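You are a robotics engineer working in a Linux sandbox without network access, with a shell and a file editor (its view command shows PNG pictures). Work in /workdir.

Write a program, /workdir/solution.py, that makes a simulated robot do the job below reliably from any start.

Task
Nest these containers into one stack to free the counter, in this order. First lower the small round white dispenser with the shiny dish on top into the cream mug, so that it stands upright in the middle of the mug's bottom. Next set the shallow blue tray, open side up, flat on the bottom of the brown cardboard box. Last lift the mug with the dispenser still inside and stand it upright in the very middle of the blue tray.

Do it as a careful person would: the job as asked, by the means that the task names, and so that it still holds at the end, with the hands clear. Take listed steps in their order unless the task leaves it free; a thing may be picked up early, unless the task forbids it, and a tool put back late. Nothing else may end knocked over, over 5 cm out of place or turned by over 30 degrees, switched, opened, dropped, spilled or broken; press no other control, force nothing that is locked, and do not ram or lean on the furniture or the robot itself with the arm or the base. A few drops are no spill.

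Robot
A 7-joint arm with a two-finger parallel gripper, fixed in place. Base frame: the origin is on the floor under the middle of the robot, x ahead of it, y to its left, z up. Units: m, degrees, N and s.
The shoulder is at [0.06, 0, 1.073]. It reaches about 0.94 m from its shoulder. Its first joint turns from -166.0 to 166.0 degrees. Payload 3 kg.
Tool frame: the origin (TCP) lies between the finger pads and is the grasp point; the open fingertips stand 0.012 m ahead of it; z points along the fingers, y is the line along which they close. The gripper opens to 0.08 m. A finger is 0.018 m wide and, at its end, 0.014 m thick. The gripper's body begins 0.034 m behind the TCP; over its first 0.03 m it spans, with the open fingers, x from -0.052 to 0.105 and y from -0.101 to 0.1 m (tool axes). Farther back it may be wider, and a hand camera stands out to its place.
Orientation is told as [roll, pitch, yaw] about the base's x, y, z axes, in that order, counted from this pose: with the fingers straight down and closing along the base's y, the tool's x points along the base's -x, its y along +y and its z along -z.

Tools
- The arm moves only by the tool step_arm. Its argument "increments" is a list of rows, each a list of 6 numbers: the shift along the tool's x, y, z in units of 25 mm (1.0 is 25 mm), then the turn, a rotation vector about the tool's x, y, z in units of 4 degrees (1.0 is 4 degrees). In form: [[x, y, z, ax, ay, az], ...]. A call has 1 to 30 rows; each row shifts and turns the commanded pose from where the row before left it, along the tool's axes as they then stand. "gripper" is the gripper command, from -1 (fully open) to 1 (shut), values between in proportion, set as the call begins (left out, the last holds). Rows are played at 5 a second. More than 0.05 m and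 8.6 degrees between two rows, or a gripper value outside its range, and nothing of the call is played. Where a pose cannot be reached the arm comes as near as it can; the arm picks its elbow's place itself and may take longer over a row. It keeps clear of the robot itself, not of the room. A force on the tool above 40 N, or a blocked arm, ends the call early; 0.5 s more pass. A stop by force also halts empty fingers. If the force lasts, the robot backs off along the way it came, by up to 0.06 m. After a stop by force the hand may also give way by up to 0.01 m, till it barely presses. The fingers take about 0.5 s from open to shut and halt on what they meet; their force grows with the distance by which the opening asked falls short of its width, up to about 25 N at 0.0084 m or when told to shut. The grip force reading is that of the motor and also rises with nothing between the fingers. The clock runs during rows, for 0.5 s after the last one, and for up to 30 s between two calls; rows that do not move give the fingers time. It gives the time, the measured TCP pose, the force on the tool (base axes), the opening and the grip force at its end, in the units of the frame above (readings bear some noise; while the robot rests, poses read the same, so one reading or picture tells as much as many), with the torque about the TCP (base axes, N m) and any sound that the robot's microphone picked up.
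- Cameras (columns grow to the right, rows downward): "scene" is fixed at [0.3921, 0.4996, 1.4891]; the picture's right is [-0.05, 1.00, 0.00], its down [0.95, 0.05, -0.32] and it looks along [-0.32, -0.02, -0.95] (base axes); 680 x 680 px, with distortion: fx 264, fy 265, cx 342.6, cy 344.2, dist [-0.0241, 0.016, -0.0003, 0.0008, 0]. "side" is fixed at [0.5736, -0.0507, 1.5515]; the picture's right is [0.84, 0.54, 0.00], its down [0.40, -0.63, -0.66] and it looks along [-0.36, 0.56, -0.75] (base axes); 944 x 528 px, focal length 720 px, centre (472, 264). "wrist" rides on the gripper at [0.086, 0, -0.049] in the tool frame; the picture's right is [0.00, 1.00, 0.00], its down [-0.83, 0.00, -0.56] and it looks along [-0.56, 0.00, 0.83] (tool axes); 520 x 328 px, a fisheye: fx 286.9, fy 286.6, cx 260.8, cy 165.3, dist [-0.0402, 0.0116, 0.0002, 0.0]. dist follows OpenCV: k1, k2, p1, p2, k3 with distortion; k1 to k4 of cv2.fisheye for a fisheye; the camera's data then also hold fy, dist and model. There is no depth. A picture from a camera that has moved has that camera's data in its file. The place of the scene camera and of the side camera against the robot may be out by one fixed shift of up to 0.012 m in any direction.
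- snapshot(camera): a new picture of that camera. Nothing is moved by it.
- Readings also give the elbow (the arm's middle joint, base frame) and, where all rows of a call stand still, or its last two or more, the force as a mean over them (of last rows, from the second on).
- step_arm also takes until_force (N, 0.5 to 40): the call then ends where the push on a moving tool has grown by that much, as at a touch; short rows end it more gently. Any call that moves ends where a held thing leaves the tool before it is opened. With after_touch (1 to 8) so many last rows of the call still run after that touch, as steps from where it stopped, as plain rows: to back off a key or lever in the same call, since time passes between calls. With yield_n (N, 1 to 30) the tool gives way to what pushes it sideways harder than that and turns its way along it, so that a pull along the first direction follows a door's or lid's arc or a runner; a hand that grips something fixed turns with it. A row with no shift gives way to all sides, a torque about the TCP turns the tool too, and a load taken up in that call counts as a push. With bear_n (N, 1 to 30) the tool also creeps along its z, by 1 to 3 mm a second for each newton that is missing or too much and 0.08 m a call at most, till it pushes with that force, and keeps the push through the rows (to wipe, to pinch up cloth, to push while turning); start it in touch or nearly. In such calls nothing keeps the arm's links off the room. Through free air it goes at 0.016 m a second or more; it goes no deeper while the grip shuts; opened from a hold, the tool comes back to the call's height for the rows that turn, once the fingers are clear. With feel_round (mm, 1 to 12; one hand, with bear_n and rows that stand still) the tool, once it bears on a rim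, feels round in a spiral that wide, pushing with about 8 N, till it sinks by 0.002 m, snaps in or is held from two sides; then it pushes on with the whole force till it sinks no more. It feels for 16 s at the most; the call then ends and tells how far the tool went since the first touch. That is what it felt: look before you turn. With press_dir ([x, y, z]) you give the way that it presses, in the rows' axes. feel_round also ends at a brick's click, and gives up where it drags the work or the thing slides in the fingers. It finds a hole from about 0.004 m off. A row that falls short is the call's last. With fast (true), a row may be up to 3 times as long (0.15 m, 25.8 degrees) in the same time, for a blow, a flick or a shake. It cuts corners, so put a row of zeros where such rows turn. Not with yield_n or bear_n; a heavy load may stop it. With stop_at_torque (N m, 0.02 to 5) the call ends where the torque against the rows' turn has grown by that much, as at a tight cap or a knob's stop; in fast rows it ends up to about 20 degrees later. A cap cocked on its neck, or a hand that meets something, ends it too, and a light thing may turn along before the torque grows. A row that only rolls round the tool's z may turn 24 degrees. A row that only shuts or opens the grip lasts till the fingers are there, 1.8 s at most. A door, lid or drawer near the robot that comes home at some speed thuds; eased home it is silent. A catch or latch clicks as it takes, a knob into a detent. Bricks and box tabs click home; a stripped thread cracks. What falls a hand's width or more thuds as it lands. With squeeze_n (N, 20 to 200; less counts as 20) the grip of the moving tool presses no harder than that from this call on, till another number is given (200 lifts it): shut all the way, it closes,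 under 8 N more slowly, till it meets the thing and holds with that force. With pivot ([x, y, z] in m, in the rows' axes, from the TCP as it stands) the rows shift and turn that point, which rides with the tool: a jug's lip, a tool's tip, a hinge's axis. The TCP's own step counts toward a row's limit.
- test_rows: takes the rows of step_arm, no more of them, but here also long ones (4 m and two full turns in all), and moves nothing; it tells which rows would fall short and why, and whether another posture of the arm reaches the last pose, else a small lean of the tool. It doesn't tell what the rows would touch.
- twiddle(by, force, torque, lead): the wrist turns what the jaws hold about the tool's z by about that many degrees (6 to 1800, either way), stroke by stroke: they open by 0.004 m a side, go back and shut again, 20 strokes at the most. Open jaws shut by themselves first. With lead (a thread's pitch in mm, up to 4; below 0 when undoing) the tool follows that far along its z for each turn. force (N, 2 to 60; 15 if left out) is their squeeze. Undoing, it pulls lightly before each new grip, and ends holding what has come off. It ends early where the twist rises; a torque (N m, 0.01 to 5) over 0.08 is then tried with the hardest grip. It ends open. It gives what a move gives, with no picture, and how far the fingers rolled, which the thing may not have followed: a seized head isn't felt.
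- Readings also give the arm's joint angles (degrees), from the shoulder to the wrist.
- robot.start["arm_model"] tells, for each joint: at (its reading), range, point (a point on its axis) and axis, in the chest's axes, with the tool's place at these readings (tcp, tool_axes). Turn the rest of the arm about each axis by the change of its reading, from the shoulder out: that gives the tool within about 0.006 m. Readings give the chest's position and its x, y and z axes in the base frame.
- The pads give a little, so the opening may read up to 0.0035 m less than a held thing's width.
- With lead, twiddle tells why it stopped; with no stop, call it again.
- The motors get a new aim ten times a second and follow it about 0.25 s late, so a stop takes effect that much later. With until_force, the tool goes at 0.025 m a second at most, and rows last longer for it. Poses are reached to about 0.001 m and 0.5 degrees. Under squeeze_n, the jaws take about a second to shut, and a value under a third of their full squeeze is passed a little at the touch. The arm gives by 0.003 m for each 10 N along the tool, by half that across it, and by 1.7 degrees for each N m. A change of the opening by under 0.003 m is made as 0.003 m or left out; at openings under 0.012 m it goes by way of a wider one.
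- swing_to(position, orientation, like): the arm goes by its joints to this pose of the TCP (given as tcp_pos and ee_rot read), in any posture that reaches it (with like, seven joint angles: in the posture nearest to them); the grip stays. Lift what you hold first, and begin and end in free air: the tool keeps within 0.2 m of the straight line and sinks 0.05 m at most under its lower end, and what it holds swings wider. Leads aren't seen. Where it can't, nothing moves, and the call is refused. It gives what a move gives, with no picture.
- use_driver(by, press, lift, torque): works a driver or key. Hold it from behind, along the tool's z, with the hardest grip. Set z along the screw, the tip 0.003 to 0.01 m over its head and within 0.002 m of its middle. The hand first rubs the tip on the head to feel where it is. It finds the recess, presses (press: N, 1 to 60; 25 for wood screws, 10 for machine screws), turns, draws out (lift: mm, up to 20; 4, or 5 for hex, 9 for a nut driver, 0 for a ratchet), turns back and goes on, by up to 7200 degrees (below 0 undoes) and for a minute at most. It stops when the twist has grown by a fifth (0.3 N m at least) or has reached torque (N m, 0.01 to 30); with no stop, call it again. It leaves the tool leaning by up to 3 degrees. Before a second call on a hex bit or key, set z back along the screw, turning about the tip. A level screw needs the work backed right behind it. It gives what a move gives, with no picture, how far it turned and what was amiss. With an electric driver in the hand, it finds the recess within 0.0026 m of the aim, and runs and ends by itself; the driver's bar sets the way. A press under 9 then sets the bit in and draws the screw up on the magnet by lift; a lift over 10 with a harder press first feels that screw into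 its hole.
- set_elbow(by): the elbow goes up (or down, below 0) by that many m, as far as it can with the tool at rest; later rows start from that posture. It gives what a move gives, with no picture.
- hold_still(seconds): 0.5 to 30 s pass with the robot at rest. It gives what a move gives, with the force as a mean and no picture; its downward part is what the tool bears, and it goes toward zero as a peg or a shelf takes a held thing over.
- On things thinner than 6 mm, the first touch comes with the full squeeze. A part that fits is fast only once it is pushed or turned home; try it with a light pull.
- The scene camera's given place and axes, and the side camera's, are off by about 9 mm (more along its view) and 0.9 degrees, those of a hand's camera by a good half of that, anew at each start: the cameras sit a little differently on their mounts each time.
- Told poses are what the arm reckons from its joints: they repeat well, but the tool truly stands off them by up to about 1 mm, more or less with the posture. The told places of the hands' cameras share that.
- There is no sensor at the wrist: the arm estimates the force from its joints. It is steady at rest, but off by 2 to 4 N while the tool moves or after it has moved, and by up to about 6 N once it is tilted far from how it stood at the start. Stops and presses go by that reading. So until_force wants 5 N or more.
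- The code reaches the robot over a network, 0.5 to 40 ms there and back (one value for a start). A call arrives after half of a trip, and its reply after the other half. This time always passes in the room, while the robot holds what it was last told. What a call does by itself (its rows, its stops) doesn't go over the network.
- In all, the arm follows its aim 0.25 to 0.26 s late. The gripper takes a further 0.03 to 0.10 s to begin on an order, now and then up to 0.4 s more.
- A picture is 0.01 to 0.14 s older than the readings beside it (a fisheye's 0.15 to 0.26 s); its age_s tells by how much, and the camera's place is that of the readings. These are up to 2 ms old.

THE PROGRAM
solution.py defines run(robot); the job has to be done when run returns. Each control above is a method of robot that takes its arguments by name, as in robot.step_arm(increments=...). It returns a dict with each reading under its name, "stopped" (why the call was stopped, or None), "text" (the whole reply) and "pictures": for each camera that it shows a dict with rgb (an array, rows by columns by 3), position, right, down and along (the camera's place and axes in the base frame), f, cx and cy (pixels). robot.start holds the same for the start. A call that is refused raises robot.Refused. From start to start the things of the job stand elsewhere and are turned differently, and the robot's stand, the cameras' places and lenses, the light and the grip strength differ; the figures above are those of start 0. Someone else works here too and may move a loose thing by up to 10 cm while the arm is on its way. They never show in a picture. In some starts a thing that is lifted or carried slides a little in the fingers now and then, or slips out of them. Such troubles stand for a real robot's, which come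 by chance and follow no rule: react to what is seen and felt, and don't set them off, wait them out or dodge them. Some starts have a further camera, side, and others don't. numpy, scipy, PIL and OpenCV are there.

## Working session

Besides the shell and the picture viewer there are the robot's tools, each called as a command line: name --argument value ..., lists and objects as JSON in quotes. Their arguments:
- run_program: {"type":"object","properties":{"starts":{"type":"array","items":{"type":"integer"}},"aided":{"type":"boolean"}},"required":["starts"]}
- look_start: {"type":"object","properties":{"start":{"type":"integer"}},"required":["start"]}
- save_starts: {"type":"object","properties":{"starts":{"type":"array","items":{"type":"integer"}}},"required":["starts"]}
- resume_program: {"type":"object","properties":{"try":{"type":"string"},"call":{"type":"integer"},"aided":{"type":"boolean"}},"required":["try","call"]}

Start 0 reads:
time: 0.0
tcp_pos: [0.0019, 0.4852, 1.0848]
ee_rot: [0.0, 0.0, 0.0]
contact_force: [0.0, 0.0, 0.0]
torque: [0.0, 0.0, 0.0]
width: 0.0801
grip_force: 0.0
joint angles: [40.3, -18.1, 52.7, 128.1, 16.0, 64.0, 84.3]
elbow: [-0.0211, 0.017, 1.3889]
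chest position: [0.0001, 0.0001, 1.0733]
chest axes: [[1.0, 0.0, 0.0], [0.0, 1.0, 0.0], [0.0, 0.0, 1.0]]
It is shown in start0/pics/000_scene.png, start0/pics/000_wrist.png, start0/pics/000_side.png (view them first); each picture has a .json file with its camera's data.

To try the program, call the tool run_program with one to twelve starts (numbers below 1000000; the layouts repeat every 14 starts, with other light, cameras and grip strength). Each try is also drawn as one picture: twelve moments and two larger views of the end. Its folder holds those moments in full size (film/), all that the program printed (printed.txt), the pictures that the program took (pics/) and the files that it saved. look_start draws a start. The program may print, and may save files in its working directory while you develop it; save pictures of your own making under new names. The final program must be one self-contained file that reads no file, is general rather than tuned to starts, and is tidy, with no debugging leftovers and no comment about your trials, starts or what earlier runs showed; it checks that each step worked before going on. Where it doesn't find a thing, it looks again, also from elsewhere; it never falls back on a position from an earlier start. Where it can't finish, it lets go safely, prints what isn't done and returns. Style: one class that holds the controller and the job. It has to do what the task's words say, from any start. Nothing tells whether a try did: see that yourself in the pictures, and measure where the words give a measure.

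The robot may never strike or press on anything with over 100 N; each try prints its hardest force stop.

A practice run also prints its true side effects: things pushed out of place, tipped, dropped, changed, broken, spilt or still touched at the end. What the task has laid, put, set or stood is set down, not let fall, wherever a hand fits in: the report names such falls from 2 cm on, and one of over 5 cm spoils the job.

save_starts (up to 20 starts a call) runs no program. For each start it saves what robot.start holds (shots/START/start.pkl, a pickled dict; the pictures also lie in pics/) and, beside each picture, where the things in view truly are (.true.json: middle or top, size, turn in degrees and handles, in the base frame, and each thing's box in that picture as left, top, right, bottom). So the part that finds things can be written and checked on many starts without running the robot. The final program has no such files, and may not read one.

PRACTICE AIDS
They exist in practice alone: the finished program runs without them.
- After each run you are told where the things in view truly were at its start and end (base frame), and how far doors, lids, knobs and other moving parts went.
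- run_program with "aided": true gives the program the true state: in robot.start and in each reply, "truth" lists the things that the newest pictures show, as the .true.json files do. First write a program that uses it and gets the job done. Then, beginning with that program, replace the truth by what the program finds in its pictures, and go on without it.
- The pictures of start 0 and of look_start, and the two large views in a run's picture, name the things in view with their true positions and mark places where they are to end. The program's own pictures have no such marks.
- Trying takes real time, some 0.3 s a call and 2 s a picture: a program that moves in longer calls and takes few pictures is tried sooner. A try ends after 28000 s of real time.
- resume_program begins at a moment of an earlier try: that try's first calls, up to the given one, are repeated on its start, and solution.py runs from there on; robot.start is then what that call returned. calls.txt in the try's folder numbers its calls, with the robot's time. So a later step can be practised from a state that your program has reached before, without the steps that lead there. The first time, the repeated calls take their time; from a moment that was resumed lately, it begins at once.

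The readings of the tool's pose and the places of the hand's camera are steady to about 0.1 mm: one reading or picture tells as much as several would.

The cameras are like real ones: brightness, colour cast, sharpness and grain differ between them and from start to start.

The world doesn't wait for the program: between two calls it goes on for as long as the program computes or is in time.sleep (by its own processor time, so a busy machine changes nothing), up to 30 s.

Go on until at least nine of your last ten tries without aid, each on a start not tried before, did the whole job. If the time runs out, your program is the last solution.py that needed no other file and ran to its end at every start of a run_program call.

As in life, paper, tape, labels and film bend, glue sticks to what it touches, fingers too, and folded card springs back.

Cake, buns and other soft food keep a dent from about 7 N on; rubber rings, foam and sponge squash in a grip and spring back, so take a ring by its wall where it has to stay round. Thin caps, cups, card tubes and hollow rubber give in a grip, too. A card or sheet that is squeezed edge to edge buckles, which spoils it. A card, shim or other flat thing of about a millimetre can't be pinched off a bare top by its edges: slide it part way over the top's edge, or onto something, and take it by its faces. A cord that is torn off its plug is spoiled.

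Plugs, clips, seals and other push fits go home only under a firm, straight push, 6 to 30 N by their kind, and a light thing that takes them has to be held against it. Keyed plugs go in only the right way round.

```bash
cd /workdir; ls -laR . | head -50; cat start0/pics/*.json; nproc; python3 -V; pip list 2>/dev/null
```

```text
.:
total 16
drwxr-xr-x  4 agent agent 4096 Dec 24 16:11 .
drwxr-xr-x 22 root  root  4096 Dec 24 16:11 ..
drwxr-xr-x  2 agent agent 4096 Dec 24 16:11 pics
drwxr-xr-x  3 agent agent 4096 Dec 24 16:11 start0

./pics:
total 8
drwxr-xr-x 2 agent agent 4096 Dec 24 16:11 .
drwxr-xr-x 4 agent agent 4096 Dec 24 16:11 ..

./start0:
total 12
drwxr-xr-x 3 agent agent 4096 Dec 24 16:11 .
drwxr-xr-x 4 agent agent 4096 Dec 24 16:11 ..
drwxr-xr-x 2 agent agent 4096 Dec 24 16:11 pics

./start0/pics:
total 1648
drwxr-xr-x 2 agent agent   4096 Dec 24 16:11 .
drwxr-xr-x 3 agent agent   4096 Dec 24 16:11 ..
-rw-r--r-- 1 agent agent    275 Jan  1  1970 000_scene.json
-rw-r--r-- 1 agent agent 722584 Jan  1  1970 000_scene.png
-rw-r--r-- 1 agent agent    194 Jan  1  1970 000_side.json
-rw-r--r-- 1 agent agent 684673 Jan  1  1970 000_side.png
-rw-r--r-- 1 agent agent    266 Jan  1  1970 000_wrist.json
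-rw-r--r-- 1 agent agent 251573 Jan  1  1970 000_wrist.png
{"position": [0.3921, 0.4996, 1.4891], "right": [-0.0508, 0.9987, 0.0], "down": [0.946, 0.0482, -0.3206], "along": [-0.3202, -0.0163, -0.9472], "f": 264.0, "cx": 342.6, "cy": 344.2, "fy": 265.0, "dist": [-0.0241, 0.016, -0.0003, 0.0008, 0], "model": "radial", "age_s": 0.042}{"position": [0.5736, -0.0507, 1.5515], "right": [0.843, 0.5378, 0.0], "down": [0.402, -0.6302, -0.6642], "along": [-0.3572, 0.56, -0.7475], "f": 720.1, "cx": 472.0, "cy": 264.0, "age_s": 0.031}{"position": [-0.0844, 0.4848, 1.1353], "right": [0.0004, 1.0, -0.0007], "down": [0.8268, 0.0, 0.5625], "along": [0.5625, -0.0007, -0.8268], "f": 286.9, "cx": 260.8, "cy": 165.3, "fy": 286.6, "dist": [-0.0402, 0.0116, 0.0002, 0.0], "model": "fisheye", "age_s": 0.21}2
Python 3.13.15
```

View /workdir/start0/pics/000_scene.png

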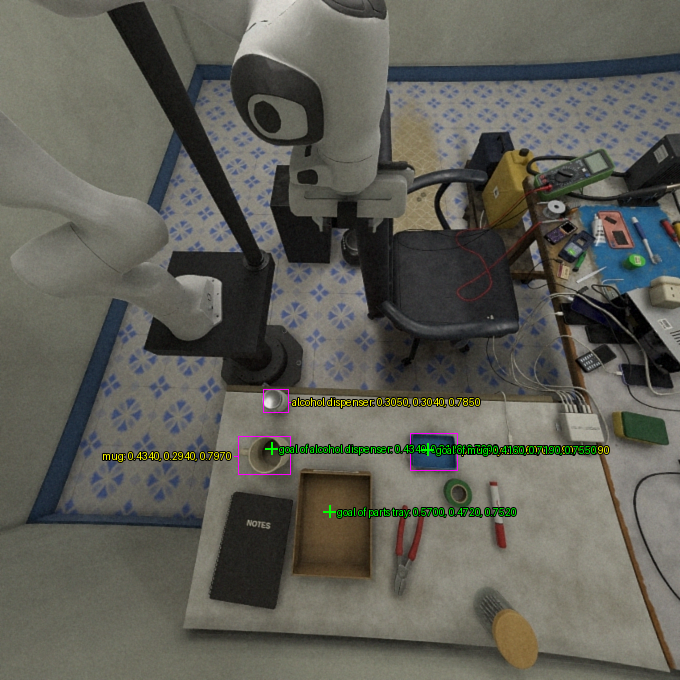

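View /workdir/start0/pics/000_wrist.png

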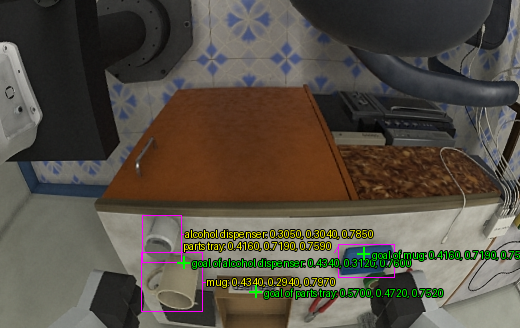

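View /workdir/start0/pics/000_side.png

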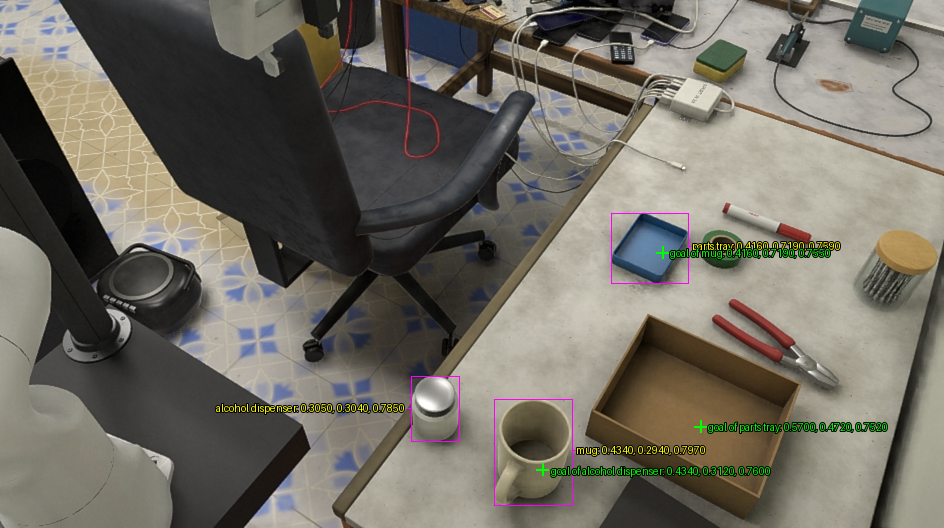

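save_starts --starts '[0,1,2,3,4,5,6,7,8,9,10,11,12,13,14,15,16,17,18,19]'

```text
shots/0: start.pkl, pics/000_scene.true.json, pics/000_wrist.true.json, pics/000_side.true.json
shots/1: start.pkl, pics/000_scene.true.json, pics/000_wrist.true.json, pics/000_side.true.json
shots/2: start.pkl, pics/000_scene.true.json, pics/000_wrist.true.json, pics/000_side.true.json
shots/3: start.pkl, pics/000_scene.true.json, pics/000_wrist.true.json, pics/000_side.true.json
shots/4: start.pkl, pics/000_scene.true.json, pics/000_wrist.true.json, pics/000_side.true.json
shots/5: start.pkl, pics/000_scene.true.json, pics/000_wrist.true.json, pics/000_side.true.json
shots/6: start.pkl, pics/000_scene.true.json, pics/000_wrist.true.json, pics/000_side.true.json
shots/7: start.pkl, pics/000_scene.true.json, pics/000_wrist.true.json, pics/000_side.true.json
shots/8: start.pkl, pics/000_scene.true.json, pics/000_wrist.true.json, pics/000_side.true.json
shots/9: start.pkl, pics/000_scene.true.json, pics/000_wrist.true.json, pics/000_side.true.json
shots/10: start.pkl, pics/000_scene.true.json, pics/000_wrist.true.json, pics/000_side.true.json
shots/11: start.pkl, pics/000_scene.true.json, pics/000_wrist.true.json, pics/000_side.true.json
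shots/12: start.pkl, pics/000_scene.true.json, pics/000_wrist.true.json, pics/000_side.true.json
shots/13: start.pkl, pics/000_scene.true.json, pics/000_wrist.true.json, pics/000_side.true.json
shots/14: start.pkl, pics/000_scene.true.json, pics/000_wrist.true.json, pics/000_side.true.json
shots/15: start.pkl, pics/000_scene.true.json, pics/000_wrist.true.json, pics/000_side.true.json
shots/16: start.pkl, pics/000_scene.true.json, pics/000_wrist.true.json, pics/000_side.true.json
shots/17: start.pkl, pics/000_scene.true.json, pics/000_wrist.true.json, pics/000_side.true.json
shots/18: start.pkl, pics/000_scene.true.json, pics/000_wrist.true.json, pics/000_side.true.json
shots/19: start.pkl, pics/000_scene.true.json, pics/000_wrist.true.json, pics/000_side.true.json
```

```bash
cd /workdir; ls -R shots | head -40; python3 -c "
import numpy, scipy, cv2, PIL; print(numpy.__version__, scipy.__version__, cv2.__version__, PIL.__version__)"; free -g; python3 -c "import matplotlib; print('mpl')"; which gcc
```

```text
shots:
0
1
10
11
12
13
14
15
16
17
18
19
2
3
4
5
6
7
8
9

shots/0:
pics
start.pkl

shots/0/pics:
000_scene.json
000_scene.png
000_scene.true.json
000_side.json
000_side.png
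000_side.true.json
000_wrist.json
000_wrist.png
000_wrist.true.json

shots/1:
pics
start.pkl
2.3.5 1.16.1 4.12.0 12.3.0
               total        used        free      shared  buff/cache   available
Mem:               3           0           3           0           0           3
Swap:              0           0           0Traceback (most recent call last):
  File "<string>", line 1, in <module>
    import matplotlib; print('mpl')
    ^^^^^^^^^^^^^^^^^
ModuleNotFoundError: No module named 'matplotlib'
which: no gcc in (/usr/local/sbin:/usr/local/bin:/usr/sbin:/usr/bin:/sbin:/bin)
```

```bash
cd /workdir; cat shots/0/pics/000_scene.true.json; echo; cat shots/0/pics/000_side.true.json; echo; python3 -c "
import pickle
d=pickle.load(open('shots/0/start.pkl','rb'))
for k,v in d.items():
    if k!='pictures': print(k,v)
for k,v in d['pictures'].items(): print(k,{a:(b if a!='rgb' else b.shape) for a,b in v.items()})
import json
for s in range(20):
    d=pickle.load(open(f'shots/{s}/start.pkl','rb'))
    print(s,d['tcp_pos'],d['ee_rot'],d.get('chest position'), [(k,v['position'],v['rgb'].shape,v['f']) for k,v in d['pictures'].items()])
"
```

```text
{"time_s": 0.0, "things": [{"name": "alcohol dispenser", "centre": [0.305, 0.304, 0.785], "size": [0.056, 0.056, 0.069], "yaw": 116.0, "tilt": 1, "foot_top_z": [0.75, 0.82], "box": [263, 389, 288, 412]}, {"name": "mug", "centre": [0.434, 0.294, 0.797], "size": [0.116, 0.078, 0.095], "yaw": -91.0, "tilt": 0, "foot_top_z": [0.75, 0.845], "handles": [[0.433, 0.241, 0.805]], "box": [238, 436, 290, 474]}, {"name": "parts tray", "centre": [0.416, 0.719, 0.759], "size": [0.11, 0.08, 0.018], "yaw": -91.0, "tilt": 0, "foot_top_z": [0.75, 0.768], "box": [410, 433, 457, 470]}, {"name": "box for repaired phones", "top": [0.57, 0.472, 0.752],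 "size": [0.19, 0.16], "yaw": 0.0}]}
{"time_s": 0.0, "things": [{"name": "alcohol dispenser", "centre": [0.305, 0.304, 0.785], "size": [0.056, 0.056, 0.069], "yaw": 116.0, "tilt": 1, "foot_top_z": [0.75, 0.82], "box": [411, 376, 459, 441]}, {"name": "mug", "centre": [0.434, 0.294, 0.797], "size": [0.116, 0.078, 0.095], "yaw": -91.0, "tilt": 0, "foot_top_z": [0.75, 0.845], "handles": [[0.433, 0.241, 0.805]], "box": [494, 399, 572, 505]}, {"name": "parts tray", "centre": [0.416, 0.719, 0.759], "size": [0.11, 0.08, 0.018], "yaw": -91.0, "tilt": 0, "foot_top_z": [0.75, 0.768], "box": [611, 213, 688, 283]}, {"name": "box for repaired phones", "top": [0.57, 0.472, 0.752], "size": [0.19, 0.16], "yaw": 0.0}]}
stopped None
text time: 0.0
tcp_pos: [0.0019, 0.4852, 1.0848]
ee_rot: [0.0, 0.0, 0.0]
contact_force: [0.0, 0.0, 0.0]
torque: [0.0, 0.0, 0.0]
width: 0.0801
grip_force: 0.0
joint angles: [40.3, -18.1, 52.7, 128.1, 16.0, 64.0, 84.3]
elbow: [-0.0211, 0.017, 1.3889]
chest position: [0.0001, 0.0001, 1.0733]
chest axes: [[1.0, 0.0, 0.0], [0.0, 1.0, 0.0], [0.0, 0.0, 1.0]]
time 0.0
tcp_pos [0.0019, 0.4852, 1.0848]
ee_rot [0.0, 0.0, 0.0]
contact_force [0.0, 0.0, 0.0]
torque [0.0, 0.0, 0.0]
width 0.0801
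grip_force 0.0
joint angles [40.3, -18.1, 52.7, 128.1, 16.0, 64.0, 84.3]
elbow [-0.0211, 0.017, 1.3889]
chest position [0.0001, 0.0001, 1.0733]
chest axes [[1.0, 0.0, 0.0], [0.0, 1.0, 0.0], [0.0, 0.0, 1.0]]
arm_model {'at': [40.25, -18.13, 52.71, 128.11, 16.0, 64.0, 84.35], 'range': [[-164.0, 164.0], [-99.0, 99.0], [-164.0, 164.0], [6.0, 174.0], [-164.0, 164.0], [-33.0, 179.0], [-209.0, 119.0]], 'point': [[0.06, 0.0, 0.0], [0.06, 0.0, 0.0], [-0.015, -0.0635, 0.3003], [-0.0212, 0.0173, 0.3159], [-0.0067, 0.3976, 0.2189], [-0.0067, 0.3976, 0.2189], [0.0019, 0.4852, 0.1119]], 'axis': [[0.0, 0.0, 1.0], [-0.6462, 0.7632, 0.0], [-0.2375, -0.2011, 0.9504], [-0.9685, -0.0262, -0.2476], [0.0878, 0.8946, -0.4382], [-0.9952, 0.0978, 0.0002], [-0.0001, 0.0002, -1.0]], 'slides': [False, False, False, False, False, False, False], 'tcp': [0.0019, 0.4852, 0.0119], 'tool_axes': [[-1.0, -0.0007, 0.0001], [-0.0007, 1.0, 0.0002], [-0.0001, 0.0002, -1.0]]}
scene {'position': array([0.3921, 0.4996, 1.4891]), 'right': array([-0.0508,  0.9987,  0.    ]), 'down': array([ 0.946 ,  0.0482, -0.3206]), 'along': array([-0.3202, -0.0163, -0.9472]), 'f': 264.0, 'cx': 342.6, 'cy': 344.2, 'fy': 265.0, 'dist': array([-0.0241,  0.016 , -0.0003,  0.0008,  0.    ]), 'model': 'radial', 'age_s': 0.042, 'rgb': (680, 680, 3)}
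wrist {'position': array([-0.0844,  0.4848,  1.1353]), 'right': array([ 4.e-04,  1.e+00, -7.e-04]), 'down': array([0.8268, 0.    , 0.5625]), 'along': array([ 5.625e-01, -7.000e-04, -8.268e-01]), 'f': 286.9, 'cx': 260.8, 'cy': 165.3, 'fy': 286.6, 'dist': array([-0.0402,  0.0116,  0.0002,  0.    ]), 'model': 'fisheye', 'age_s': 0.21, 'rgb': (328, 520, 3)}
side {'position': array([ 0.5736, -0.0507,  1.5515]), 'right': array([0.843 , 0.5378, 0.    ]), 'down': array([ 0.402 , -0.6302, -0.6642]), 'along': array([-0.3572,  0.56  , -0.7475]), 'f': 720.1, 'cx': 472.0, 'cy': 264.0, 'age_s': 0.031, 'rgb': (528, 944, 3)}
0 [0.0019, 0.4852, 1.0848] [0.0, 0.0, 0.0] [0.0001, 0.0001, 1.0733] [('scene', array([0.3921, 0.4996, 1.4891]), (680, 680, 3), 264.0), ('wrist', array([-0.0844,  0.4848,  1.1353]), (328, 520, 3), 286.9), ('side', array([ 0.5736, -0.0507,  1.5515]), (528, 944, 3), 720.1)]
1 [0.2858, 0.3919, 1.1518] [0.0, 0.0, 0.0] [0.0001, 0.0001, 1.073] [('scene', array([ 0.2305, -0.4833,  1.4975]), (680, 680, 3), 340.4), ('wrist', array([0.1997, 0.3922, 1.2018]), (328, 520, 3), 286.9), ('side', array([-0.099 ,  0.5879,  1.6565]), (528, 944, 3), 725.3)]
2 [0.4426, 0.2628, 1.1156] [0.0, 0.1, 0.0] [0.0001, -0.0, 1.0729] [('scene', array([0.2335, 0.4995, 1.4917]), (680, 680, 3), 258.3), ('wrist', array([0.3562, 0.2625, 1.1661]), (328, 520, 3), 286.9), ('side', array([-0.0969,  0.5803,  1.6044]), (528, 944, 3), 725.3)]
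3 [0.0964, 0.3709, 1.1119] [0.1, 0.0, -0.1] [-0.0, -0.0001, 1.0732] [('scene', array([0.3933, 0.4981, 1.4887]), (680, 680, 3), 271.8), ('wrist', array([0.0106, 0.3711, 1.1618]), (328, 520, 3), 286.9), ('side', array([-0.1469,  0.762 ,  1.4366]), (528, 944, 3), 725.3)]
4 [0.3944, 0.2151, 1.125] [0.0, 0.0, 0.0] [0.0001, -0.0002, 1.073] [('scene', array([0.2327, 0.4909, 1.3333]), (680, 680, 3), 230.5), ('wrist', array([0.3083, 0.215 , 1.1751]), (328, 520, 3), 286.9), ('side', array([-0.0918,  0.4814,  1.6442]), (528, 944, 3), 725.3)]
5 [0.0773, 0.5282, 1.1093] [0.0, 0.0, 0.0] [0.0001, 0.0002, 1.073] [('scene', array([0.22  , 0.6399, 1.4898]), (680, 680, 3), 359.6), ('wrist', array([-0.0086,  0.5284,  1.1596]), (328, 520, 3), 286.9), ('side', array([ 0.3911, -0.27  ,  1.461 ]), (528, 944, 3), 712.0)]
6 [0.4558, 0.2137, 1.0628] [0.0, 0.0, 0.0] [-0.0, 0.0, 1.073] [('scene', array([0.2224, 0.6351, 1.3328]), (680, 680, 3), 251.2), ('wrist', array([0.3695, 0.2138, 1.1128]), (328, 520, 3), 286.9), ('side', array([0.6609, 0.9078, 1.4848]), (528, 944, 3), 556.6)]
7 [0.4697, 0.0735, 1.1044] [0.0, 0.1, 0.0] [0.0001, 0.0002, 1.0729] [('scene', array([0.4039, 0.6363, 1.3323]), (680, 680, 3), 230.5), ('wrist', array([0.3848, 0.0733, 1.1524]), (328, 520, 3), 286.9), ('side', array([-0.2037,  0.3377,  1.5086]), (528, 944, 3), 725.3)]
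8 [0.1394, 0.4565, 1.1554] [0.0, 0.0, 0.0] [-0.0, -0.0001, 1.0731] [('scene', array([0.3936, 0.4973, 1.4887]), (680, 680, 3), 307.1), ('wrist', array([0.0529, 0.4569, 1.2057]), (328, 520, 3), 286.9), ('side', array([-0.1235,  0.8044,  1.3691]), (528, 944, 3), 725.3)]
9 [0.3657, 0.167, 1.1276] [0.1, 0.0, -0.2] [-0.0, -0.0001, 1.0729] [('scene', array([0.4021, 0.4914, 1.4894]), (680, 680, 3), 340.6), ('wrist', array([0.2777, 0.1674, 1.1768]), (328, 520, 3), 286.9), ('side', array([-0.0736,  0.444 ,  1.5324]), (528, 944, 3), 725.3)]
10 [0.2014, 0.5061, 1.1057] [0.0, -0.1, 0.0] [-0.0001, 0.0001, 1.0729] [('scene', array([0.3935, 0.6452, 1.4891]), (680, 680, 3), 355.1), ('wrist', array([0.1157, 0.5067, 1.155 ]), (328, 520, 3), 286.9), ('side', array([0.2817, 1.2254, 1.3914]), (528, 944, 3), 601.9)]
11 [0.4774, -0.1253, 1.0802] [0.0, -0.1, 0.1] [-0.0001, -0.0002, 1.073] [('scene', array([0.0689, 0.6386, 1.3413]), (680, 680, 3), 269.4), ('wrist', array([ 0.3916, -0.125 ,  1.1306]), (328, 520, 3), 286.9), ('side', array([1.1618, 0.4826, 1.4999]), (528, 944, 3), 517.0)]
12 [0.3673, 0.4229, 1.0683] [0.0, 0.1, 0.0] [-0.0001, -0.0, 1.0728] [('scene', array([0.0631, 0.4913, 1.3334]), (680, 680, 3), 275.7), ('wrist', array([0.2812, 0.423 , 1.1183]), (328, 520, 3), 286.9), ('side', array([-0.1708,  0.6477,  1.398 ]), (528, 944, 3), 725.3)]
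13 [0.4565, 0.0505, 1.139] [0.1, 0.4, -0.1] [-0.0, -0.0001, 1.0732] [('scene', array([0.0643, 0.6424, 1.4937]), (680, 680, 3), 330.7), ('wrist', array([0.371 , 0.0507, 1.1898]), (328, 520, 3), 286.9), ('side', array([ 0.2557, -0.6458,  1.3937]), (528, 944, 3), 725.3)]
14 [0.0636, 0.5435, 1.1516] [0.1, -0.1, 0.0] [0.0001, 0.0001, 1.073] [('scene', array([0.2198, 0.5036, 1.488 ]), (680, 680, 3), 261.3), ('wrist', array([-0.0222,  0.5436,  1.2019]), (328, 520, 3), 286.9), ('side', array([ 0.4028, -0.0964,  1.5905]), (528, 944, 3), 679.2)]
15 [0.3919, 0.2863, 1.0839] [0.0, -0.1, 0.0] [0.0, -0.0, 1.073] [('scene', array([0.2307, 0.496 , 1.3305]), (680, 680, 3), 327.5), ('wrist', array([0.3062, 0.2863, 1.1343]), (328, 520, 3), 286.9), ('side', array([-0.029 ,  0.7514,  1.644 ]), (528, 944, 3), 725.3)]
16 [0.3397, 0.3126, 1.1619] [-0.1, -0.1, 0.3] [0.0001, 0.0001, 1.0729] [('scene', array([0.2323, 0.6362, 1.336 ]), (680, 680, 3), 245.5), ('wrist', array([0.254 , 0.3119, 1.2123]), (328, 520, 3), 286.9), ('side', array([-0.1185,  0.6823,  1.5724]), (528, 944, 3), 725.3)]
17 [0.389, 0.3237, 1.1196] [0.0, 0.1, 0.0] [-0.0, 0.0001, 1.073] [('scene', array([0.2336, 0.4951, 1.3323]), (680, 680, 3), 282.3), ('wrist', array([0.3029, 0.3232, 1.1705]), (328, 520, 3), 286.9), ('side', array([0.1732, 0.8244, 1.5471]), (528, 944, 3), 669.4)]
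18 [0.2987, 0.3824, 1.112] [0.0, 0.0, 0.0] [0.0002, -0.0001, 1.073] [('scene', array([0.3964, 0.496 , 1.3283]), (680, 680, 3), 230.5), ('wrist', array([0.2127, 0.3819, 1.162 ]), (328, 520, 3), 286.9), ('side', array([-0.3043,  0.5423,  1.4088]), (528, 944, 3), 725.3)]
19 [0.4291, 0.1744, 1.0865] [0.0, 0.0, 0.0] [-0.0001, 0.0001, 1.0729] [('scene', array([0.2252, 0.4963, 1.4885]), (680, 680, 3), 282.1), ('wrist', array([0.3427, 0.1746, 1.1374]), (328, 520, 3), 286.9), ('side', array([-0.0566,  0.8461,  1.4024]), (528, 944, 3), 639.8)]
```

```bash
cd /workdir; mkdir -p viz; python3 -c "
import pickle,json,cv2,numpy as np
for s in range(20):
    T={}
    for c in ['scene','side','wrist']:
        for t in json.load(open(f'shots/{s}/pics/000_{c}.true.json'))['things']: T.setdefault(t['name'],t)
    print(s)
    for k,t in T.items(): print('    ',k,{a:b for a,b in t.items() if a not in('name','box')})
for g in range(5):
    ims=[cv2.imread(f'shots/{s}/pics/000_scene.png') for s in range(4*g,4*g+4)]
    cv2.imwrite(f'viz/scene{g}.png',np.vstack([np.hstack(ims[:2]),np.hstack(ims[2:])]))
    ims=[cv2.imread(f'shots/{s}/pics/000_side.png') for s in range(4*g,4*g+4)]
    cv2.imwrite(f'viz/side{g}.png',np.vstack([np.hstack(ims[:2]),np.hstack(ims[2:])]))
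ims=[cv2.imread(f'shots/{s}/pics/000_wrist.png') for s in range(12)]
cv2.imwrite('viz/wr.png',np.vstack([np.hstack(ims[i*3:i*3+3]) for i in range(4)]))
"
```

```text
0
     alcohol dispenser {'centre': [0.305, 0.304, 0.785], 'size': [0.056, 0.056, 0.069], 'yaw': 116.0, 'tilt': 1, 'foot_top_z': [0.75, 0.82]}
     mug {'centre': [0.434, 0.294, 0.797], 'size': [0.116, 0.078, 0.095], 'yaw': -91.0, 'tilt': 0, 'foot_top_z': [0.75, 0.845], 'handles': [[0.433, 0.241, 0.805]]}
     parts tray {'centre': [0.416, 0.719, 0.759], 'size': [0.11, 0.08, 0.018], 'yaw': -91.0, 'tilt': 0, 'foot_top_z': [0.75, 0.768]}
     box for repaired phones {'top': [0.57, 0.472, 0.752], 'size': [0.19, 0.16], 'yaw': 0.0}
1
     alcohol dispenser {'centre': [0.379, 0.504, 0.784], 'size': [0.056, 0.056, 0.069], 'yaw': -64.0, 'tilt': 0, 'foot_top_z': [0.75, 0.819]}
     mug {'centre': [0.347, 0.289, 0.797], 'size': [0.116, 0.078, 0.095], 'yaw': 30.0, 'tilt': 0, 'foot_top_z': [0.75, 0.845], 'handles': [[0.394, 0.316, 0.805]]}
     parts tray {'centre': [0.326, 0.789, 0.76], 'size': [0.11, 0.08, 0.018], 'yaw': -56.0, 'tilt': 1, 'foot_top_z': [0.75, 0.769]}
     box for repaired phones {'top': [0.57, 0.475, 0.752], 'size': [0.19, 0.16], 'yaw': 0.0}
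2
     alcohol dispenser {'centre': [0.373, 0.465, 0.784], 'size': [0.056, 0.056, 0.069], 'yaw': -70.0, 'tilt': 0, 'foot_top_z': [0.75, 0.819]}
     mug {'centre': [0.386, 0.25, 0.797], 'size': [0.116, 0.078, 0.095], 'yaw': 5.0, 'tilt': 0, 'foot_top_z': [0.75, 0.845], 'handles': [[0.439, 0.254, 0.805]]}
     parts tray {'centre': [0.455, 0.746, 0.759], 'size': [0.11, 0.08, 0.018], 'yaw': -93.0, 'tilt': 0, 'foot_top_z': [0.75, 0.768]}
     box for repaired phones {'top': [0.568, 0.56, 0.752], 'size': [0.19, 0.16], 'yaw': 0.0}
     notebook {'centre': [0.638, 0.37, 0.756], 'size': [0.155, 0.21, 0.013], 'yaw': 85.0, 'tilt': 0, 'foot_top_z': [0.75, 0.763]}
3
     alcohol dispenser {'centre': [0.409, 0.553, 0.784], 'size': [0.056, 0.056, 0.069], 'yaw': 20.0, 'tilt': 0, 'foot_top_z': [0.75, 0.819]}
     mug {'centre': [0.476, 0.33, 0.797], 'size': [0.116, 0.078, 0.095], 'yaw': -101.0, 'tilt': 0, 'foot_top_z': [0.75, 0.845], 'handles': [[0.465, 0.278, 0.805]]}
     parts tray {'centre': [0.364, 0.67, 0.759], 'size': [0.11, 0.08, 0.018], 'yaw': 114.0, 'tilt': 0, 'foot_top_z': [0.75, 0.768]}
     box for repaired phones {'top': [0.611, 0.51, 0.752], 'size': [0.19, 0.16], 'yaw': 0.0}
4
     alcohol dispenser {'centre': [0.308, 0.507, 0.785], 'size': [0.056, 0.056, 0.069], 'yaw': -93.0, 'tilt': 1, 'foot_top_z': [0.75, 0.82]}
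     mug {'centre': [0.343, 0.275, 0.797], 'size': [0.116, 0.078, 0.095], 'yaw': 20.0, 'tilt': 0, 'foot_top_z': [0.75, 0.845], 'handles': [[0.393, 0.293, 0.805]]}
     parts tray {'centre': [0.388, 0.742, 0.759], 'size': [0.11, 0.08, 0.018], 'yaw': 140.0, 'tilt': 0, 'foot_top_z': [0.75, 0.768]}
     box for repaired phones {'top': [0.604, 0.51, 0.752], 'size': [0.19, 0.16], 'yaw': 0.0}
5
     alcohol dispenser {'centre': [0.325, 0.396, 0.784], 'size': [0.056, 0.056, 0.069], 'yaw': 136.0, 'tilt': 0, 'foot_top_z': [0.75, 0.819]}
     mug {'centre': [0.388, 0.234, 0.797], 'size': [0.116, 0.078, 0.095], 'yaw': 90.0, 'tilt': 0, 'foot_top_z': [0.75, 0.845], 'handles': [[0.388, 0.288, 0.805]]}
     parts tray {'centre': [0.308, 0.632, 0.76], 'size': [0.11, 0.08, 0.018], 'yaw': 84.0, 'tilt': 1, 'foot_top_z': [0.75, 0.769]}
     box for repaired phones {'top': [0.534, 0.51, 0.752], 'size': [0.19, 0.16], 'yaw': 0.0}
6
     alcohol dispenser {'centre': [0.327, 0.416, 0.784], 'size': [0.056, 0.056, 0.069], 'yaw': 108.0, 'tilt': 0, 'foot_top_z': [0.75, 0.819]}
     mug {'centre': [0.321, 0.318, 0.797], 'size': [0.116, 0.078, 0.095], 'yaw': -180.0, 'tilt': 0, 'foot_top_z': [0.75, 0.845], 'handles': [[0.267, 0.318, 0.805]]}
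     parts tray {'centre': [0.309, 0.602, 0.76], 'size': [0.11, 0.08, 0.018], 'yaw': 71.0, 'tilt': 1, 'foot_top_z': [0.75, 0.769]}
     box for repaired phones {'top': [0.57, 0.5, 0.752], 'size': [0.19, 0.16], 'yaw': 0.0}
     notebook {'centre': [0.64, 0.31, 0.756], 'size': [0.155, 0.21, 0.013], 'yaw': 85.0, 'tilt': 0, 'foot_top_z': [0.75, 0.763]}
7
     alcohol dispenser {'centre': [0.392, 0.347, 0.784], 'size': [0.056, 0.056, 0.069], 'yaw': -131.0, 'tilt': 0, 'foot_top_z': [0.75, 0.819]}
     mug {'centre': [0.386, 0.222, 0.797], 'size': [0.116, 0.078, 0.095], 'yaw': -30.0, 'tilt': 0, 'foot_top_z': [0.75, 0.845], 'handles': [[0.432, 0.195, 0.805]]}
     parts tray {'centre': [0.314, 0.6, 0.76], 'size': [0.11, 0.08, 0.018], 'yaw': 74.0, 'tilt': 1, 'foot_top_z': [0.75, 0.769]}
     box for repaired phones {'top': [0.521, 0.529, 0.752], 'size': [0.19, 0.16], 'yaw': -179.0}
     notebook {'centre': [0.6, 0.32, 0.756], 'size': [0.155, 0.21, 0.013], 'yaw': 85.0, 'tilt': 0, 'foot_top_z': [0.75, 0.763]}
8
     alcohol dispenser {'centre': [0.316, 0.393, 0.784], 'size': [0.056, 0.056, 0.069], 'yaw': -36.0, 'tilt': 0, 'foot_top_z': [0.75, 0.819]}
     mug {'centre': [0.327, 0.218, 0.797], 'size': [0.116, 0.078, 0.095], 'yaw': -121.0, 'tilt': 0, 'foot_top_z': [0.75, 0.845], 'handles': [[0.299, 0.172, 0.805]]}
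     parts tray {'centre': [0.344, 0.587, 0.759], 'size': [0.11, 0.08, 0.018], 'yaw': 13.0, 'tilt': 0, 'foot_top_z': [0.75, 0.769]}
     box for repaired phones {'top': [0.57, 0.407, 0.752], 'size': [0.19, 0.16], 'yaw': 0.0}
9
     alcohol dispenser {'centre': [0.363, 0.472, 0.784], 'size': [0.056, 0.056, 0.069], 'yaw': -34.0, 'tilt': 0, 'foot_top_z': [0.75, 0.819]}
     mug {'centre': [0.352, 0.296, 0.797], 'size': [0.116, 0.078, 0.095], 'yaw': 158.0, 'tilt': 0, 'foot_top_z': [0.75, 0.845], 'handles': [[0.303, 0.315, 0.805]]}
     parts tray {'centre': [0.382, 0.572, 0.759], 'size': [0.11, 0.08, 0.018], 'yaw': -4.0, 'tilt': 0, 'foot_top_z': [0.75, 0.768]}
     box for repaired phones {'top': [0.57, 0.455, 0.752], 'size': [0.19, 0.16], 'yaw': 0.0}
10
     alcohol dispenser {'centre': [0.361, 0.512, 0.784], 'size': [0.056, 0.056, 0.069], 'yaw': -60.0, 'tilt': 0, 'foot_top_z': [0.75, 0.819]}
     mug {'centre': [0.362, 0.388, 0.797], 'size': [0.116, 0.078, 0.095], 'yaw': -132.0, 'tilt': 0, 'foot_top_z': [0.75, 0.845], 'handles': [[0.326, 0.348, 0.805]]}
     parts tray {'centre': [0.376, 0.831, 0.76], 'size': [0.11, 0.08, 0.018], 'yaw': -22.0, 'tilt': 1, 'foot_top_z': [0.75, 0.769]}
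     box for repaired phones {'top': [0.548, 0.51, 0.752], 'size': [0.19, 0.16], 'yaw': 0.0}
11
     alcohol dispenser {'centre': [0.601, 0.003, 0.784], 'size': [0.056, 0.056, 0.069], 'yaw': 119.0, 'tilt': 0, 'foot_top_z': [0.75, 0.819]}
     mug {'centre': [0.51, -0.073, 0.797], 'size': [0.116, 0.078, 0.095], 'yaw': -56.0, 'tilt': 0, 'foot_top_z': [0.75, 0.845], 'handles': [[0.54, -0.118, 0.805]]}
     parts tray {'centre': [0.835, 0.345, 0.759], 'size': [0.11, 0.08, 0.018], 'yaw': -113.0, 'tilt': 0, 'foot_top_z': [0.75, 0.768]}
     box for repaired phones {'top': [0.79, -0.016, 0.752], 'size': [0.19, 0.16], 'yaw': -45.0}
     notebook {'centre': [0.705, -0.2, 0.756], 'size': [0.155, 0.21, 0.013], 'yaw': 40.0, 'tilt': 0, 'foot_top_z': [0.75, 0.763]}
12
     alcohol dispenser {'centre': [0.447, 0.439, 0.784], 'size': [0.056, 0.056, 0.069], 'yaw': -11.0, 'tilt': 0, 'foot_top_z': [0.75, 0.819]}
     mug {'centre': [0.388, 0.302, 0.797], 'size': [0.116, 0.078, 0.095], 'yaw': -63.0, 'tilt': 0, 'foot_top_z': [0.75, 0.845], 'handles': [[0.412, 0.254, 0.805]]}
     parts tray {'centre': [0.42, 0.556, 0.759], 'size': [0.11, 0.08, 0.018], 'yaw': -7.0, 'tilt': 0, 'foot_top_z': [0.75, 0.768]}
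     box for repaired phones {'top': [0.656, 0.56, 0.752], 'size': [0.19, 0.16], 'yaw': 0.0}
13
     alcohol dispenser {'centre': [0.623, 0.101, 0.784], 'size': [0.056, 0.056, 0.069], 'yaw': 44.0, 'tilt': 0, 'foot_top_z': [0.75, 0.819]}
     mug {'centre': [0.403, -0.063, 0.797], 'size': [0.116, 0.078, 0.095], 'yaw': 154.0, 'tilt': 0, 'foot_top_z': [0.75, 0.845], 'handles': [[0.355, -0.04, 0.805]]}
     parts tray {'centre': [0.749, 0.285, 0.76], 'size': [0.11, 0.08, 0.018], 'yaw': -162.0, 'tilt': 1, 'foot_top_z': [0.75, 0.769]}
     box for repaired phones {'top': [0.736, -0.015, 0.752], 'size': [0.19, 0.16], 'yaw': -45.0}
14
     alcohol dispenser {'centre': [0.305, 0.304, 0.785], 'size': [0.056, 0.056, 0.069], 'yaw': 116.0, 'tilt': 1, 'foot_top_z': [0.75, 0.82]}
     mug {'centre': [0.434, 0.294, 0.797], 'size': [0.116, 0.078, 0.095], 'yaw': -91.0, 'tilt': 0, 'foot_top_z': [0.75, 0.845], 'handles': [[0.433, 0.241, 0.805]]}
     parts tray {'centre': [0.416, 0.719, 0.759], 'size': [0.11, 0.08, 0.018], 'yaw': -91.0, 'tilt': 0, 'foot_top_z': [0.75, 0.768]}
     box for repaired phones {'top': [0.57, 0.472, 0.752], 'size': [0.19, 0.16], 'yaw': 0.0}
15
     alcohol dispenser {'centre': [0.379, 0.504, 0.784], 'size': [0.056, 0.056, 0.069], 'yaw': -64.0, 'tilt': 0, 'foot_top_z': [0.75, 0.819]}
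     mug {'centre': [0.347, 0.289, 0.797], 'size': [0.116, 0.078, 0.095], 'yaw': 30.0, 'tilt': 0, 'foot_top_z': [0.75, 0.845], 'handles': [[0.394, 0.316, 0.805]]}
     parts tray {'centre': [0.326, 0.789, 0.76], 'size': [0.11, 0.08, 0.018], 'yaw': -56.0, 'tilt': 1, 'foot_top_z': [0.75, 0.769]}
     box for repaired phones {'top': [0.57, 0.475, 0.752], 'size': [0.19, 0.16], 'yaw': 0.0}
     notebook {'centre': [0.64, 0.285, 0.756], 'size': [0.155, 0.21, 0.013], 'yaw': 85.0, 'tilt': 0, 'foot_top_z': [0.75, 0.763]}
16
     alcohol dispenser {'centre': [0.373, 0.465, 0.784], 'size': [0.056, 0.056, 0.069], 'yaw': -70.0, 'tilt': 0, 'foot_top_z': [0.75, 0.819]}
     mug {'centre': [0.386, 0.25, 0.797], 'size': [0.116, 0.078, 0.095], 'yaw': 5.0, 'tilt': 0, 'foot_top_z': [0.75, 0.845], 'handles': [[0.439, 0.254, 0.805]]}
     parts tray {'centre': [0.455, 0.746, 0.759], 'size': [0.11, 0.08, 0.018], 'yaw': -93.0, 'tilt': 0, 'foot_top_z': [0.75, 0.768]}
     box for repaired phones {'top': [0.568, 0.56, 0.752], 'size': [0.19, 0.16], 'yaw': 0.0}
17
     alcohol dispenser {'centre': [0.409, 0.553, 0.784], 'size': [0.056, 0.056, 0.069], 'yaw': 20.0, 'tilt': 0, 'foot_top_z': [0.75, 0.819]}
     mug {'centre': [0.476, 0.33, 0.797], 'size': [0.116, 0.078, 0.095], 'yaw': -101.0, 'tilt': 0, 'foot_top_z': [0.75, 0.845], 'handles': [[0.465, 0.278, 0.805]]}
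     parts tray {'centre': [0.364, 0.67, 0.759], 'size': [0.11, 0.08, 0.018], 'yaw': 114.0, 'tilt': 0, 'foot_top_z': [0.75, 0.768]}
     box for repaired phones {'top': [0.611, 0.51, 0.752], 'size': [0.19, 0.16], 'yaw': 0.0}
18
     alcohol dispenser {'centre': [0.308, 0.507, 0.785], 'size': [0.056, 0.056, 0.069], 'yaw': -93.0, 'tilt': 1, 'foot_top_z': [0.75, 0.82]}
     mug {'centre': [0.343, 0.275, 0.797], 'size': [0.116, 0.078, 0.095], 'yaw': 20.0, 'tilt': 0, 'foot_top_z': [0.75, 0.845], 'handles': [[0.393, 0.293, 0.805]]}
     parts tray {'centre': [0.388, 0.742, 0.759], 'size': [0.11, 0.08, 0.018], 'yaw': 140.0, 'tilt': 0, 'foot_top_z': [0.75, 0.768]}
     box for repaired phones {'top': [0.604, 0.51, 0.752], 'size': [0.19, 0.16], 'yaw': 0.0}
19
     alcohol dispenser {'centre': [0.325, 0.396, 0.784], 'size': [0.056, 0.056, 0.069], 'yaw': 136.0, 'tilt': 0, 'foot_top_z': [0.75, 0.819]}
     mug {'centre': [0.388, 0.234, 0.797], 'size': [0.116, 0.078, 0.095], 'yaw': 90.0, 'tilt': 0, 'foot_top_z': [0.75, 0.845], 'handles': [[0.388, 0.288, 0.805]]}
     parts tray {'centre': [0.308, 0.632, 0.76], 'size': [0.11, 0.08, 0.018], 'yaw': 84.0, 'tilt': 1, 'foot_top_z': [0.75, 0.769]}
     box for repaired phones {'top': [0.534, 0.51, 0.752], 'size': [0.19, 0.16], 'yaw': 0.0}
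     notebook {'centre': [0.604, 0.32, 0.756], 'size': [0.155, 0.21, 0.013], 'yaw': 85.0, 'tilt': 0, 'foot_top_z': [0.75, 0.763]}
```

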